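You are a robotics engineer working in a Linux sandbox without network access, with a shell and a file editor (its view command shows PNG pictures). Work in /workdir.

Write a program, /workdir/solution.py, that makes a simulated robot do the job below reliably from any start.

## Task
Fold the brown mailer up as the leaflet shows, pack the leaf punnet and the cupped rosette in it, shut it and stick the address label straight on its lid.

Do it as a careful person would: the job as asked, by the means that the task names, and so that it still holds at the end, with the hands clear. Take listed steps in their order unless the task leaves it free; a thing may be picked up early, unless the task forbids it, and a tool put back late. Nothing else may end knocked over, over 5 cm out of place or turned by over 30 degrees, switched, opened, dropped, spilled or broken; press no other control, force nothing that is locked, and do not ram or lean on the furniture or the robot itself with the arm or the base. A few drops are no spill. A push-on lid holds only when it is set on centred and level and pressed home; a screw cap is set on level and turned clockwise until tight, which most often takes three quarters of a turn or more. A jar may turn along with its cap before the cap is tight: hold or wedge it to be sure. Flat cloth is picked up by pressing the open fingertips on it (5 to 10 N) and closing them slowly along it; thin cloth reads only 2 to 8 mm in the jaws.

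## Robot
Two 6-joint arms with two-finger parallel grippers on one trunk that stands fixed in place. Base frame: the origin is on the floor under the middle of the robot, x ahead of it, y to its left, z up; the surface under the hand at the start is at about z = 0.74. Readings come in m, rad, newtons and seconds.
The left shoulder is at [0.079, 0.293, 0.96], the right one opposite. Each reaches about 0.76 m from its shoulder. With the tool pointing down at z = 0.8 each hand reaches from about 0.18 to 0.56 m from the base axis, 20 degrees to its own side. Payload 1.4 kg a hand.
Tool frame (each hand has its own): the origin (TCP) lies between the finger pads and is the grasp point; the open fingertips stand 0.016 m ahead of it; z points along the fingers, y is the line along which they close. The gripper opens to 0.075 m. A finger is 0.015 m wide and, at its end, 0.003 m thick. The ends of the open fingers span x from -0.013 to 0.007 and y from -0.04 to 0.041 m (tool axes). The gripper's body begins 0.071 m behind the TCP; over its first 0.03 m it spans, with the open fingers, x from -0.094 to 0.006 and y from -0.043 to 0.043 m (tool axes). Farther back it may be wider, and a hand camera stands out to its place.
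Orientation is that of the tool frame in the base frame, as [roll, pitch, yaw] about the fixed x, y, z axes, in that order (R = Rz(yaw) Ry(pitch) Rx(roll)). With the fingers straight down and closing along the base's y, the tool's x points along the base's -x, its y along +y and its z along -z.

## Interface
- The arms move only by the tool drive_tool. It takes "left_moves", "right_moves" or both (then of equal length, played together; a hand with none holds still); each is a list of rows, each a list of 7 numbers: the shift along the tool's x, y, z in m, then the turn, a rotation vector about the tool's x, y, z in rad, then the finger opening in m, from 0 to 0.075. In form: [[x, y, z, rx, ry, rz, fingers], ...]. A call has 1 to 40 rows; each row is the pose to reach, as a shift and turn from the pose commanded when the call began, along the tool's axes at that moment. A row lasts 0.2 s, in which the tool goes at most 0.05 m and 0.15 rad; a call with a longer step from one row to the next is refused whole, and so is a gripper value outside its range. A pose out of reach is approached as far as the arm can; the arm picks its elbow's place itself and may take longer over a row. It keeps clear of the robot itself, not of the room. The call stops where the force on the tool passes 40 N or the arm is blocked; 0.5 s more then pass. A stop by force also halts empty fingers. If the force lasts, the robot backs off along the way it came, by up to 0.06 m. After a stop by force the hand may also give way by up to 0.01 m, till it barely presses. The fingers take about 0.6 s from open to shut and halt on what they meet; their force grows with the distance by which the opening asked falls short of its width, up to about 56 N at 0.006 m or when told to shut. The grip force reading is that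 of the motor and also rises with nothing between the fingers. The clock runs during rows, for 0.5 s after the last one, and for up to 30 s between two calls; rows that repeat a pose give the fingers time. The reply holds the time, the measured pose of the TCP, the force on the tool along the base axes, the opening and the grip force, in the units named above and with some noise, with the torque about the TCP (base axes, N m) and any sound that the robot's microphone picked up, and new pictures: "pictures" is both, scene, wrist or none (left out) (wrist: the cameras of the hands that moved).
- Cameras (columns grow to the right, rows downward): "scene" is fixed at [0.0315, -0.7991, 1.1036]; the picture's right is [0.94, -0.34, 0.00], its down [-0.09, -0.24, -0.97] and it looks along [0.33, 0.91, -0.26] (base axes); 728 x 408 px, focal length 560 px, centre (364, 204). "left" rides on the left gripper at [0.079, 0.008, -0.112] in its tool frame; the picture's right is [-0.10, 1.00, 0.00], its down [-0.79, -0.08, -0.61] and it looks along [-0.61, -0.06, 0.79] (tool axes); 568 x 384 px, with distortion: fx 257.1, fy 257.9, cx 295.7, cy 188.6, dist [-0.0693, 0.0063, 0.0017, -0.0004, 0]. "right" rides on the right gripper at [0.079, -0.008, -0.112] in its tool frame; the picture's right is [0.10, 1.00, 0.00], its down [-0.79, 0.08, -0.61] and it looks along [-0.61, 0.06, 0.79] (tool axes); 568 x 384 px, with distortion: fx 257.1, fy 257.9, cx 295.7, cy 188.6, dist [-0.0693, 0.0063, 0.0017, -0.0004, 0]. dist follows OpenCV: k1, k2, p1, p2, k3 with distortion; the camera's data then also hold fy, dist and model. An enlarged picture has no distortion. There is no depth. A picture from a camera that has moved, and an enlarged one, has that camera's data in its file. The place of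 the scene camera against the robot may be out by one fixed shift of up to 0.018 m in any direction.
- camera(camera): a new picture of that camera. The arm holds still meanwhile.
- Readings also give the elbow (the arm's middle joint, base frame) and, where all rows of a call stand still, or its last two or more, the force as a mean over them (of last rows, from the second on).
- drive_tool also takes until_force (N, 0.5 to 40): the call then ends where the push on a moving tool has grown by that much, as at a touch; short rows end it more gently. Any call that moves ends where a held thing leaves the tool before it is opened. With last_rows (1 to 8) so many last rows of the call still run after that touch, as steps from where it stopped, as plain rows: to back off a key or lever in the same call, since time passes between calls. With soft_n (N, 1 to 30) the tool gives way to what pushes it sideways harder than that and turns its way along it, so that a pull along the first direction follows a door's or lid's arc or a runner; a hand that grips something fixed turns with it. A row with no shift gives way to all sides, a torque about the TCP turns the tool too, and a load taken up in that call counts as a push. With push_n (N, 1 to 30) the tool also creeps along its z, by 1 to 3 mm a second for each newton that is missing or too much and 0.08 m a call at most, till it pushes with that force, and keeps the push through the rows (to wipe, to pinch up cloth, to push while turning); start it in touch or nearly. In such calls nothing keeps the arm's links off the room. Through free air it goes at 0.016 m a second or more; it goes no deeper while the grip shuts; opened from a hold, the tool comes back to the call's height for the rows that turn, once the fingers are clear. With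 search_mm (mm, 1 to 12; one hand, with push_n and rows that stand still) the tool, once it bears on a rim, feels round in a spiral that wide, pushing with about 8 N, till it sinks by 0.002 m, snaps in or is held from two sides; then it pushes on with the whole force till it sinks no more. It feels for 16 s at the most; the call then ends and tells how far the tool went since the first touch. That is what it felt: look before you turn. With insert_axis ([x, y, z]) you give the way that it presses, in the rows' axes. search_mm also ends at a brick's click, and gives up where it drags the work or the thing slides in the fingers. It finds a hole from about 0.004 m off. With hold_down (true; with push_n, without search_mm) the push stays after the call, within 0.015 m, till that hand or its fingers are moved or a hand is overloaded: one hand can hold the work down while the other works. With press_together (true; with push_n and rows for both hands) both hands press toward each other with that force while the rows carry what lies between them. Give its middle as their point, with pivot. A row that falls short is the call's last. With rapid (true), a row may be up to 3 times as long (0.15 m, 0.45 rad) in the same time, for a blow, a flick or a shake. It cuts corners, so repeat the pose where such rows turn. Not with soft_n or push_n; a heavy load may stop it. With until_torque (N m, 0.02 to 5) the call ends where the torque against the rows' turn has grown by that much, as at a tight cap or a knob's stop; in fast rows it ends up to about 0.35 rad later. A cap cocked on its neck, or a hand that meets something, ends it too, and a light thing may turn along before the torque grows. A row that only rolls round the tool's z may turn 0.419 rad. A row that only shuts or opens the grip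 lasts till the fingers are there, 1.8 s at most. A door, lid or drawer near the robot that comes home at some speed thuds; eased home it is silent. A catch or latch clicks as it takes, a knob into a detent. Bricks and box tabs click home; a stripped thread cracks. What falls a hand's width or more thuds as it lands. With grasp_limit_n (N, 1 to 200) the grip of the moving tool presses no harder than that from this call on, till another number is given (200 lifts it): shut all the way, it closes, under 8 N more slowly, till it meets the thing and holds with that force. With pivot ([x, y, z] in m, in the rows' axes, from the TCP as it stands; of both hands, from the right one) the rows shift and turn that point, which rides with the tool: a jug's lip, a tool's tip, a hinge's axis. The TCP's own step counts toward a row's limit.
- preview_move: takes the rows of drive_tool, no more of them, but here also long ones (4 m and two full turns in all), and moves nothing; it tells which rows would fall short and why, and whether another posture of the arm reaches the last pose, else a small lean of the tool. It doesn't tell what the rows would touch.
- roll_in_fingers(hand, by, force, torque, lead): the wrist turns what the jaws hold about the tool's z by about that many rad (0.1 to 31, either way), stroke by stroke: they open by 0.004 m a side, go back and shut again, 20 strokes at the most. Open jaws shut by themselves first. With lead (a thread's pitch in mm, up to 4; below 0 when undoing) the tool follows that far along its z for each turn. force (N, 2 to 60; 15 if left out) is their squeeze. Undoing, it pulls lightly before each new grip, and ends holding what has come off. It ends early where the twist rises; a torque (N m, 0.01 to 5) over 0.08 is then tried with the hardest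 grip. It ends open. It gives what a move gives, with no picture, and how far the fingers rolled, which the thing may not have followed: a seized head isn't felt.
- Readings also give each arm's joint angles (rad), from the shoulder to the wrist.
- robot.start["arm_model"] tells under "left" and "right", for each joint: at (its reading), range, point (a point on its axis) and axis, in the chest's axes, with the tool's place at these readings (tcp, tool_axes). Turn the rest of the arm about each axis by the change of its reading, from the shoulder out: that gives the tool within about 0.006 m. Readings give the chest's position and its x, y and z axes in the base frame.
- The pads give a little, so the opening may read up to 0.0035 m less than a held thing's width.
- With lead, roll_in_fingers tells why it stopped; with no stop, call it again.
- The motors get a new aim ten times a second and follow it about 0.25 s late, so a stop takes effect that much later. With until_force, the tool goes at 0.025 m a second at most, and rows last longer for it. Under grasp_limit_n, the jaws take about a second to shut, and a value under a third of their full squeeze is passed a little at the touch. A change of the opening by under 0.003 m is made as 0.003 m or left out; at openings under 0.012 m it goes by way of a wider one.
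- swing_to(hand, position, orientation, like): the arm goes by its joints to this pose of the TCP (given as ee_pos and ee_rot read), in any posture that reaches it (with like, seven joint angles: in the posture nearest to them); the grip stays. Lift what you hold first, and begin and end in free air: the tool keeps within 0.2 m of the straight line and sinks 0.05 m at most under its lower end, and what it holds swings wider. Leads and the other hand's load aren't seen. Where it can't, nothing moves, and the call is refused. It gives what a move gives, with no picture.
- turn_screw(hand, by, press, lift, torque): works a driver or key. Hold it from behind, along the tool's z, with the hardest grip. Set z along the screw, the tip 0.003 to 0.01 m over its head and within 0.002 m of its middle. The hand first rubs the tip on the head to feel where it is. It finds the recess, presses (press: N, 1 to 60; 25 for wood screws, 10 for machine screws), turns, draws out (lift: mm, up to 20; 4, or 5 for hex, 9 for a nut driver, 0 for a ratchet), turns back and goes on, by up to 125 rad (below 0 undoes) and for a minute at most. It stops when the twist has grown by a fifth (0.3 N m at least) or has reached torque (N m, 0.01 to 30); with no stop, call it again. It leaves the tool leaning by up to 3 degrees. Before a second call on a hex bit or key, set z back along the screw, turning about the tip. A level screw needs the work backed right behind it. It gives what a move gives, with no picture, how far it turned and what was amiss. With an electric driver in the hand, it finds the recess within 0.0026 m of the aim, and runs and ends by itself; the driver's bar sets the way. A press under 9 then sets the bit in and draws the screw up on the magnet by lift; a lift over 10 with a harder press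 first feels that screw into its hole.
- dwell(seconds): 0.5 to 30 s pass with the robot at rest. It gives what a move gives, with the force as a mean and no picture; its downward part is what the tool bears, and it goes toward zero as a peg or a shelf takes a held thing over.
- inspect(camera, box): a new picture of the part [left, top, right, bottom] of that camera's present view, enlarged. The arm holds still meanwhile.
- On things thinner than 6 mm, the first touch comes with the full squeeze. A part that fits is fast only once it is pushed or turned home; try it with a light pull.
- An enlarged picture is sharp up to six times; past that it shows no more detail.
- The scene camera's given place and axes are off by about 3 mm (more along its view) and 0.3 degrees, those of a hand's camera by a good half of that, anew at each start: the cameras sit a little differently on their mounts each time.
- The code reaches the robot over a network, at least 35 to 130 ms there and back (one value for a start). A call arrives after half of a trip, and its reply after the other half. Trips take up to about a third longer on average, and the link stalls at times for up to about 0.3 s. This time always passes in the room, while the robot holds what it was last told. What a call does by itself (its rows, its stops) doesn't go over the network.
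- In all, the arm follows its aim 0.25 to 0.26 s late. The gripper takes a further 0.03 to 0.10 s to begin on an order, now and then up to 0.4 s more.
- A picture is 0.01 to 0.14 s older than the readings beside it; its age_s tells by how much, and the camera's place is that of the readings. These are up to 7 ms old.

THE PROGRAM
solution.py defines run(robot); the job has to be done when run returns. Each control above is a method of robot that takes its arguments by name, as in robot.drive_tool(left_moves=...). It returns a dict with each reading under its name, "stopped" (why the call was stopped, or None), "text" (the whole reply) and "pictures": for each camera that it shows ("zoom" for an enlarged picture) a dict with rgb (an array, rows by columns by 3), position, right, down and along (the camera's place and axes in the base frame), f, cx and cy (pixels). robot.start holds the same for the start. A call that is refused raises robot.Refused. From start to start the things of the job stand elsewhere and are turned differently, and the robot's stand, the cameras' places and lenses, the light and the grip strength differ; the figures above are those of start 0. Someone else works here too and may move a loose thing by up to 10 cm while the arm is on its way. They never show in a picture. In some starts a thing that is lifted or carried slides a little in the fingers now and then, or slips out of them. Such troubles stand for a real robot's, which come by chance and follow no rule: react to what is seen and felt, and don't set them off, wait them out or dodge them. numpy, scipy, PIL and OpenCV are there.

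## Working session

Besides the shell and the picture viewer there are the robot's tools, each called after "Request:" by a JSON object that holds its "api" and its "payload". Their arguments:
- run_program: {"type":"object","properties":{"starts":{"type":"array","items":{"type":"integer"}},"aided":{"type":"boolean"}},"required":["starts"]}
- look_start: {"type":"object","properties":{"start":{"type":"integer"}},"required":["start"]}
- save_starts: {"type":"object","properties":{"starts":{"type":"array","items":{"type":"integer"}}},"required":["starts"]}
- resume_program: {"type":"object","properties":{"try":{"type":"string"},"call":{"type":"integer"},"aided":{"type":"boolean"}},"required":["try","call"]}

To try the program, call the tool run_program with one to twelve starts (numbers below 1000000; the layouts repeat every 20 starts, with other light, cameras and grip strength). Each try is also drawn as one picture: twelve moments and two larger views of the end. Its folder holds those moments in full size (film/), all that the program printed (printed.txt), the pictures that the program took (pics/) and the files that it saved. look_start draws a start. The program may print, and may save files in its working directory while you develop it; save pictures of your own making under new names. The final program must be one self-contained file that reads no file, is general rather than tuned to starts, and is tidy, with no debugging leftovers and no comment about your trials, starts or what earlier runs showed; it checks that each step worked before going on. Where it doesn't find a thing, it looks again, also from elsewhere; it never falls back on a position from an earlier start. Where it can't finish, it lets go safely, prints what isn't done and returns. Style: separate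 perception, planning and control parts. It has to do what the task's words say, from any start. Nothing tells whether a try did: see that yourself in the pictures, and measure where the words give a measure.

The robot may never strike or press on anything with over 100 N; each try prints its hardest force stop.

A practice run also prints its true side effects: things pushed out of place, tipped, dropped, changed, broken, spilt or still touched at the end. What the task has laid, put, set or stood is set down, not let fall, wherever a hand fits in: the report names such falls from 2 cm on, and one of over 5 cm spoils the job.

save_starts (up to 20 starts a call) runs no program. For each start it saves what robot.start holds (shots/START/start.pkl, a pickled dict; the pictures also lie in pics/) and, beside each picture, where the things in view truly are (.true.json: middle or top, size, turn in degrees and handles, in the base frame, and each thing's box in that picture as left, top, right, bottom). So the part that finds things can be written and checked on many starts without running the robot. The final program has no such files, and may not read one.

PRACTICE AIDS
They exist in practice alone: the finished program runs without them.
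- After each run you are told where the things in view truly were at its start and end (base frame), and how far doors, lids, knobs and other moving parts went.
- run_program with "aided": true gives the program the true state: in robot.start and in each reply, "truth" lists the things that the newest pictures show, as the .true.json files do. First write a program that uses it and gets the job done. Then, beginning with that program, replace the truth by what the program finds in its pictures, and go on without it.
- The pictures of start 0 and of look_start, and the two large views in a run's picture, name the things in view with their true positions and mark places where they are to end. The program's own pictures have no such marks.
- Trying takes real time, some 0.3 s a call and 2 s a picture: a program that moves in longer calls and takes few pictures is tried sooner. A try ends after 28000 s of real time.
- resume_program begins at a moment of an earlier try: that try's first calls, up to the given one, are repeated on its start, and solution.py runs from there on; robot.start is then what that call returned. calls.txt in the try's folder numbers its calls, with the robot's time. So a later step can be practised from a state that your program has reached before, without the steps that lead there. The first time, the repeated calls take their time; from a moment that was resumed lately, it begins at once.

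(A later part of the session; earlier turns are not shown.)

```bash
cd /workdir; ls; wc -l src/*.py
```

```text
dev
pics
runs
shots
solution.py
src
src_old3
start0
   184 src/a_geom.py
   120 src/b_body.py
    96 src/b_box.py
    39 src/b_scene.py
    90 src/c_cam.py
   197 src/d_flat.py
    95 src/d_things.py
   198 src/d_track.py
    59 src/e_plan.py
   217 src/e_stroke.py
   247 src/f_ctl.py
   211 src/g_folds.py
    33 src/h_goods.py
   138 src/i_lid.py
    47 src/j_label.py
   161 src/k_hands.py
   186 src/l_eye.py
   439 src/m_job.py
  2757 total
```

```bash
cd /workdir/src; cat m_job.py
```

```text
# ======================================================================
# The job
# ======================================================================

def usual_site(x, yaw=-90):
    return level_pose(x, 0, TABLE_TOP + CARD / 2, yaw * DEG)


class Job:
    """The steps in their order. Each is repeated, from what the pictures then show, till it has worked."""

    def __init__(self, robot):
        self.rig, self.scene, self.spring = Rig(robot), Scene(), Spring()
        self.hands = Hands(self.rig, self.scene)
        self.eye = Eye(self.hands)
        self.holds, self.latched = {}, set()

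    @property
    def mailer(self):
        return self.scene.mailer

    def stages(self):
        return {"finding the things": self.eye.survey, "raising the walls": self.raise_walls,
                "folding the sides": self.fold_sides, "packing": self.pack, "folding the wings": self.fold_wings,
                "shutting the lid": self.shut, "sticking the label on": self.label}

    def achieve(self, name, least, step, tries=4):
        """Repeat a step till the crease rests at that angle or more."""
        self.repeat(f"the {name} fold", lambda: self.mailer.degrees(name) >= least, step, family(name), tries)

    def repeat(self, what, done, step, creases=(), tries=4):
        for _ in range(tries):
            if done():
                return
            try:
                step()
            except Trouble as trouble:
                print(f"{what}: {trouble}; looking again")
                self.recover(creases)
        if not done():
            raise Trouble(f"{what} did not work")

    def recover(self, creases):
        """Clear the hands off the mailer and measure it afresh."""
        self.clear()
        for reach in (0.04, 0.12):
            with contextlib.suppress(Trouble):
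                return self.eye.track(nearest_hand(self.mailer.pose), dict.fromkeys(creases, 35), reach)
        raise Trouble("the mailer is lost")

    def clear(self):
        """Let go with both hands and park them, as far as that can be done."""
        for hand in sorted(HANDS, key=self.holds.__contains__):
            if self.rig[hand].tip()[2] < 0.99 or hand in self.holds:
                self.release(hand)
        for hand in HANDS * 2:
            with contextlib.suppress(Trouble):
                self.hands.park(hand)

    def release(self, hand):
        self.holds.pop(hand, None)
        self.hands.let_go(hand)

    def release_all(self):
        for hand in list(self.holds):
            self.release(hand)

    # ------------------------------------------------------------------ holding the mailer, and moving it

    def team(self, hand, hold, *works, without=()):
        """The other hand's hold, which keeps out of the way of this hand's strokes, and those strokes."""
        strokes = [self.hands.plan(hand, keys, NO_ARM, without) for keys in works]
        staying = max(hold[::-1], key=lambda key: np.linalg.norm(key.push))
        staying.later_cost = staying.cost(self.hands.judge(OTHER[hand], np.vstack([stroke.swept() for stroke in strokes]), without))
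        return [self.hands.plan(OTHER[hand], hold, NO_ARM, without), *strokes]

    def hold(self, stroke, panel, **options):
        self.release_all()
        self.hands.make_way(stroke)
        self.hands.follow(stroke, **options)
        self.holds[stroke.hand] = panel

    def site_for(self, strokes, usual):
        return choose_site(self.mailer, strokes, usual, {hand: self.hands.judge(hand, NO_ARM) for hand in HANDS})

    def drag_for(self, plan, usual):
        """Drag the open blank to where the planned strokes are easy; tell which hand should work."""
        def cost(site, hand):
            crowded = crowding(self.mailer, (site @ inv(self.mailer.site()))[None], self.hands.judge(hand).things)[0]
            return sum(stroke.cost for stroke in plan(self.mailer.placed(site), hand)) + crowded

        sites = {hand: self.site_for(plan(self.mailer.placed(usual), hand, without=EVERYTHING), usual)[0] for hand in HANDS}
        best, worker = min((cost(site, hand), hand) for hand, site in sites.items())
        for bother in (3, 8, 30, 60):
            here, hand = min((cost(self.mailer.site(), hand), hand) for hand in HANDS)
            if here < min(best + bother, 100):
                return hand
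            self.hands.drag(sites[worker])
            self.hands.park(OTHER[worker])
            self.eye.track(worker, {}, 0.024)
        raise Trouble("the blank could not be brought to where there is room")

    def bring(self, hand, site, swept=NO_ARM):
        """Take the mailer to the site by its front wall and hold it down there, clear of the other arm's way."""
        other = OTHER[hand]
        if self.holds.get(hand) != "front":
            self.release_all()
            keys = take_front(self.mailer, hand)
            keys[-1].later_cost = take_front(self.mailer.placed(site).folded(front=90), hand)[-1].cost(self.hands.judge(hand, swept))
            self.hold(self.hands.plan(hand, keys, NO_ARM), "front")
            low = self.rig[hand].goal
            self.hands.lift(hand, 0.015)
            self.hands.move(hand, low)
            self.eye.track(other, {"front": 6, "back": 4}, 0.02)
        self.hands.park(other)
        self.hands.press(hand, 0)
        self.hands.carry(hand, "front", self.mailer.placed(site @ inv(self.mailer.site()) @ self.mailer.pose))
        self.hands.press(hand, 20)
        self.eye.track(other, {"front": 4, "back": 4, other + " back ear": 10}, 0.02)
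        if abs(apply(inv(self.mailer.poses()["front"]), self.rig[hand].tip())[2]) > 0.008:
            raise Trouble("the front wall is not between the fingers")

    def overfold(self, hand, name, rest, keys_for, spreads):
        """Fold a crease so far that it should spring back to `rest`, and learn from where it does."""
        top = self.spring.top_for(name, rest)
        self.hands.do(hand, keys_for(top))
        self.scene.mailer = self.mailer.folded(**{name: rest})
        self.eye.track(hand, {name: 15} | spreads)
        self.spring.note(name, top, self.mailer.degrees(name))

    # ------------------------------------------------------------------ the front and back walls

    def raise_walls(self):
        self.achieve("back", 8, self.scoop)
        self.achieve("back", 20, self.lift_back)
        self.achieve("front", 35, self.sweep)
        self.achieve("back", 84, self.set_back)

    def plan_scoop(self, mailer, hand, **options):
        return self.team(hand, hold_down(mailer, "base", -25 * SIDE[hand], -12, 75), scoop_back(mailer, hand), **options)

    def plan_sweep(self, mailer, hand, **options):
        return self.team(hand, rock(mailer, OTHER[hand]), sweep_front(mailer, hand), **options)

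    def plan_set_back(self, mailer, hand, **options):
        hold = hold_down(mailer, OTHER[hand] + " inner", -175 * SIDE[hand], 0, 60)
        return self.team(hand, hold, push_back(mailer, hand, self.spring.top_for("back", 92)), **options)

    def scoop(self):
        self.release_all()
        hand = self.drag_for(self.plan_scoop, usual_site(0.29))
        self.hold(self.plan_scoop(self.mailer, hand)[0], "base")
        self.eye.track(hand, {}, 0.008)
        self.hands.do(hand, scoop_back(self.mailer, hand))
        self.eye.track(hand, {"back": 12, "lid": 8, hand + " wing": 15})

    def lift_back(self):
        hand = self.hold_flat()
        self.hands.do(hand, push_back(self.mailer, hand, 65))
        self.eye.track(hand, {"back": 12, "lid": 8, hand + " wing": 8})

    def sweep(self):
        def plan(mailer, hand, **options):
            return self.plan_sweep(mailer, hand, **options) + self.plan_set_back(mailer.folded(front=50), hand, **options)

        self.release_all()
        hand = self.drag_for(plan, usual_site(0.345))
        before = self.mailer
        try:
            self.hold(self.plan_sweep(before, hand)[0], "back")
            self.hands.do(hand, sweep_front(before, hand))
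        finally:
            self.scene.mailer = self.mailer.folded(front=50)
            self.hold(self.plan_set_back(before.folded(front=50), hand)[0], "inner")
        self.eye.track(hand, {"front": 25, "back": 12, "lid": 5})

    def hold_flat(self):
        """Have one hand press the blank down by a side flap; tell the other hand."""
        for holder, panel in self.holds.items():
            if panel == "inner" and self.plan_set_back(self.mailer, OTHER[holder])[1].cost < 50:
                return OTHER[holder]
        self.release_all()
        hand = self.drag_for(self.plan_set_back, usual_site(0.31))
        self.hold(self.plan_set_back(self.mailer, hand)[0], "inner")
        return hand

    def set_back(self):
        hand = self.hold_flat()
        self.overfold(hand, "back", 92, partial(push_back, self.mailer, hand), dict.fromkeys(family("back")[1:], 10) | {"front": 5})

    # ------------------------------------------------------------------ the sides

    def fold_sides(self):
        self.release_all()
        for side in sorted(HANDS, key=lambda side: self.plan_side(side)[2]):
            for wall in ("back", "front"):
                self.achieve(f"{side} {wall} ear", 86, partial(self.set_ear, side, wall))
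            self.repeat(f"the {side} wall", lambda: self.side_stands(side), partial(self.roll, side), side_parts(side))

    def side_stands(self, side):
        outer, top, inner = map(self.mailer.degrees, side_parts(side))
        return side in self.latched and outer > 80 and top + inner > 160

    def plan_side(self, side):
        """The site at which to fold a side, the room that the working arm then needs, and the cost."""
        usual = usual_site(0.39, -90 - 7 * SIDE[side])
        mailer, ears = self.mailer.placed(usual).folded(front=90), {f"{side} {wall} ear": 92 for wall in ("back", "front")}
        works = [fold_ear(mailer, side, wall, 148) for wall in ("back", "front")] + [roll_side(mailer.folded(**ears), side)]
        strokes = self.team(side, take_front(mailer, OTHER[side])[-1:], *works, without=EVERYTHING)
        site, cost = self.site_for(strokes, usual)
        return site, np.vstack([stroke.swept(site @ inv(usual)) for stroke in strokes[1:]]), cost

    def hold_for_side(self, side):
        if self.holds.get(OTHER[side]) != "front":
            self.bring(OTHER[side], *self.plan_side(side)[:2])

    def set_ear(self, side, wall):
        self.hold_for_side(side)
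        self.overfold(side, f"{side} {wall} ear", 93, partial(fold_ear, self.mailer, side, wall), {"back": 5})

    def roll(self, side):
        """Roll a side in, squeeze it and push its tabs home."""
        self.hold_for_side(side)
        hands, parts, clicks = self.hands, side_parts(side), self.rig.clicks
        stroke = hands.plan(side, roll_side(self.mailer, side))
        if stroke.rows[0][1].opening:
            hands.follow(stroke)
        else:
            self.reach_under(stroke)
            hands.follow(stroke, approach=False, parts=slice(1, None))
        self.scene.mailer = self.mailer.folded(**dict.fromkeys(parts, 90))
        for force in (14, 18, 22):
            self.latch(side, force)
            if self.rig.clicks > clicks:
                break
        self.rig.grip(side, 0.03)
        hands.do(side, press_ridge(self.mailer, side, 18), onward=True)
        if self.rig.clicks > clicks:
            self.latched.add(side)
        else:
            self.rig.dwell(20)
        self.eye.track(side, dict.fromkeys(parts, 12) | {"back": 5}, others=[self.mailer.folded(**dict.fromkeys(parts, 58))])

    def reach_under(self, stroke):
        """Tip the held mailer while the stroke's finger gets under its side flap."""
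        holder = OTHER[stroke.hand]
        low = self.rig[holder].goal
        self.hands.lift(holder, 0.021)
        self.scene.mailer = stroke.rows[0][1].mailer
        self.hands.follow(stroke, parts=slice(1))
        self.hands.move(holder, low)
        self.hands.press(holder, 20)

    def latch(self, side, force):
        """Squeeze the wall flat, which tells where it stands, and stroke its inner half down toward the slot."""
        arm, across = self.rig[side], self.mailer.pose[:3, 0]
        self.rig.grip(side, 0, rows=6, grasp_limit_n=45)
        self.rig.grip(side, 0, rows=3, grasp_limit_n=8)
        astride = shift(across * (across @ arm.lag())) @ arm.goal
        if WALL_WIDTH / 2 < arm.width < 1.5 * WALL_WIDTH:
            off = across @ (arm.tip() - apply(self.mailer.pose, SIDE[side] * RIDGE * X))
            self.scene.mailer = self.mailer.placed(shift(off * across) @ self.mailer.pose)
        self.hands.move(side, shift(-0.01 * Z) @ astride, speed=0.015, push=-force * Z)
        self.hands.press(side, 0)
        self.rig.grip(side, arm.width + 0.004, grasp_limit_n=200)
        self.hands.move(side, astride)

    # ------------------------------------------------------------------ the goods

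    def plan_finish(self):
        """The site at which to pack, shut and label the box."""
        usual, plan = usual_site(0.4), partial(self.hands.plan, other_arm=NO_ARM, without=EVERYTHING)
        box = self.mailer.placed(usual)
        winged = box.folded(**{side + " wing": 92 for side in HANDS})
        label = self.scene.places["label"]
        _, held, _ = choose_label_grip(label, [box.placed(usual_site(0.39, yaw)) for yaw in (-100, -90, -80)],
                                       self.hands.judge(nearest_hand(label), NO_ARM, ["label", "feeder"]))
        strokes = [*(plan(nearest_hand(self.scene.places[name]), set_in(box, good, inv(good.grip))) for name, good in GOODS.items()),
                   *(stroke for side in HANDS for stroke in self.team(side, take_lid(box, OTHER[side]), fold_wing(box, side, 148), without=EVERYTHING)),
                   *self.plan_flap(winged.folded(lid=50, tuck=20), without=EVERYTHING),
                   *[plan(nearest_hand(label), lay_label(winged.folded(lid=90, tuck=90), held))] * 2]
        return self.site_for(strokes, usual)[0]

    def pack(self):
        self.bring(next(iter(self.holds), "left"), self.plan_finish())
        self.clear()
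        for name in GOODS:
            self.repeat(f"packing the {name}", lambda: name not in self.scene.places, partial(self.put_in, name))

    def put_in(self, name):
        good, hands = GOODS[name], self.hands
        hand = self.eye.find(name)
        arm = self.rig[hand]
        self.eye.track(hand, {})
        grasps = self.scene.places[name] @ good.turns @ good.grip
        grasp = grasps[hands.judge(hand, without=["board", name]).cost(grasps, OPEN, {}).argmin()]
        hands.go(hand, shift(0.045 * Z) @ grasp, OPEN)
        hands.move(hand, grasp)
        self.rig.settle(hand)
        self.rig.grip(hand, 0, rows=10, grasp_limit_n=good.squeeze)
        width = arm.width
        if abs(width - good.size[1]) > 0.008:
            raise Trouble(f"the {name} is not in the jaws")
        hands.move(hand, shift(0.06 * Z) @ grasp, carrying=True)
        del self.scene.places[name]
        before, above, near, down = (key.poses()[0] for key in set_in(self.mailer, good, inv(good.grip)))
        hands.go(hand, before, settle=False)
        for T, speed in ((above, 0.04), (near, 0.03)):
            hands.move(hand, T, speed=speed, carrying=True)
            self.rig.settle(hand)
        hands.move(hand, down, speed=0.015, carrying=True)
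        self.rig.grip(hand, width + 0.006)
        hands.move(hand, above, before)
        self.rig.grip(hand, OPEN, grasp_limit_n=200)

    # ------------------------------------------------------------------ the lid

    def fold_wings(self):
        self.eye.track("left", {"lid": 5})
        for side in ("right", "left"):
            self.achieve(side + " wing", 86, partial(self.set_wing, side))

    def hold_lid(self, hand):
        if self.holds.get(hand) != "lid":
            other = OTHER[hand]
            self.hold(self.team(other, take_lid(self.mailer, hand), fold_wing(self.mailer, other, 148))[0], "lid", parts=slice(-1))
            self.eye.track(other, {"lid": 5})

    def set_wing(self, side):
        self.hold_lid(OTHER[side])
        self.overfold(side, side + " wing", 93, partial(fold_wing, self.mailer, side), {"lid": 5})

    def shut(self):
        self.repeat("shutting the lid", lambda: self.mailer.degrees("lid") >= 87, self.advance_lid, ["lid", "tuck"], 9)
        self.clear()

    def advance_lid(self):
        lid, tuck = self.mailer.degrees("lid"), self.mailer.degrees("tuck")
        if tuck < 8 or lid < 30:
            self.bend_flap()
        elif tuck < 58:
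            self.fold_flap()
        elif lid < 68:
            self.tuck_flap()
        else:
            self.release_all()
            self.hands.do("left", press_lid(self.mailer, 15))
            self.eye.track("left", {"lid": 6})

    def bend_flap(self):
        self.hold_lid("right")
        self.hands.park("left")
        self.hands.carry("right", "lid", self.mailer.folded(lid=LID_TILT), down=4)
        self.eye.track("left", {"lid": 6, "tuck": 5})
        keys = lower_lid(self.mailer, "left")
        self.hands.do("left", keys[:3])
        self.release("right")
        self.hands.park("right")
        self.hands.do("left", keys[3:] + bend_tuck(self.mailer, "left"), onward=True)
        self.eye.track("left", {"lid": 12, "tuck": 14})

    def plan_flap(self, mailer, **options):
        return self.team("left", back_box(mailer.folded(lid=36, tuck=110), "right"), fold_tuck(mailer, "left"),
                         tuck_in(mailer.folded(lid=44, tuck=72), "left"), **options)

    def back_up(self):
        if self.holds.get("right") != "back":
            mailer = self.mailer
            self.hold(self.plan_flap(mailer)[0], "back")
            self.scene.mailer = mailer

    def fold_flap(self):
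        self.back_up()
        self.hands.do("left", fold_tuck(self.mailer, "left"), braced=True)
        self.eye.track("left", {"lid": 10, "tuck": 20})

    def tuck_flap(self):
        self.back_up()
        self.hands.do("left", tuck_in(self.mailer, "left"), braced=True)
        self.hands.move("right", shift(0.02 * self.mailer.pose[:3, 1]) @ self.rig["right"].goal, push=np.zeros(3))
        self.hands.do("left", shut_lid(self.mailer, "left", 12), onward=True)
        self.release("right")
        self.hands.park("right")
        self.eye.track("left", {"lid": 20, "tuck": 12}, 0.028)

    # ------------------------------------------------------------------ the label

    def label(self):
        self.repeat("the label", lambda: "label" not in self.scene.places, self.stick_label)

    def stick_label(self):
        hand = self.eye.find("label")
        held = self.peel(hand)
        self.lay(hand, held)
        self.scene.places["feeder"] = self.scene.places.pop("label")
        self.clear()

    def peel(self, hand):
        """Pinch the label's free end and peel it off its feeder; tell how it lies in the hand."""
        label, hands = self.scene.places["label"], self.hands
        grip, held, cost = choose_label_grip(label, [self.mailer], hands.judge(hand, NO_ARM, ["label", "feeder"]))
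        if cost > 100:
            raise Trouble("the label cannot be brought to the lid")
        hands.go(hand, grip @ shift(-0.05 * Z), 0.04)
        for T in (grip @ shift(-0.02 * Z), grip):
            hands.move(hand, T)
            self.rig.settle(hand)
        self.rig.grip(hand, 0, rows=6)
        ways = np.array([(0, 3, 15), (0, 12, 30), (0, 25, 50), (0, 25, 100)]) * MM
        hands.move(hand, *shift(ways @ label[:3, :3].T) @ grip, speed=0.03)
        return held

    def lay(self, hand, held):
        """Roll the label on, pin it with the other hand, slide the finger out from under it and dab it down."""
        hands, other, mailer = self.hands, OTHER[hand], self.mailer
        hands.do(hand, lay_label(mailer, held))
        pin = dab(mailer, 0, 22, 6)
        hands.do(other, [Key(mailer, "base", (15, 25, 100)), *pin[:4]])
        T = self.rig[hand].goal
        opened = [T @ shift(np.sign(T[2, 1]) * width / 2 * Y) for width in (0.004, 0.008, 0.012, 0.012, 0.012)]
        hands.play({hand: opened}, {hand: [0.004, 0.008, 0.012]})
        ways = np.array([(0, -35, 4), (30 * SIDE[hand], -40, 20), (120 * SIDE[hand], -40, 60)]) * MM
        hands.move(hand, *shift(ways @ mailer.pose[:3, :3].T) @ opened[-1], speed=0.025)
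        hands.park(hand)
        hands.do(other, pin[4:] + [key for v in (8, -6, -18, -30, 31) for key in dab(mailer, 0, v, 6)], onward=True)


def run(robot):
    job = Job(robot)
    stages = job.stages()
    try:
        for name, stage in list(stages.items()):
            stage()
            del stages[name]
    except (Trouble, robot.Refused) as trouble:
        print(f"Giving up: {trouble}. Not done: {', '.join(stages)}.")
        job.clear()
```

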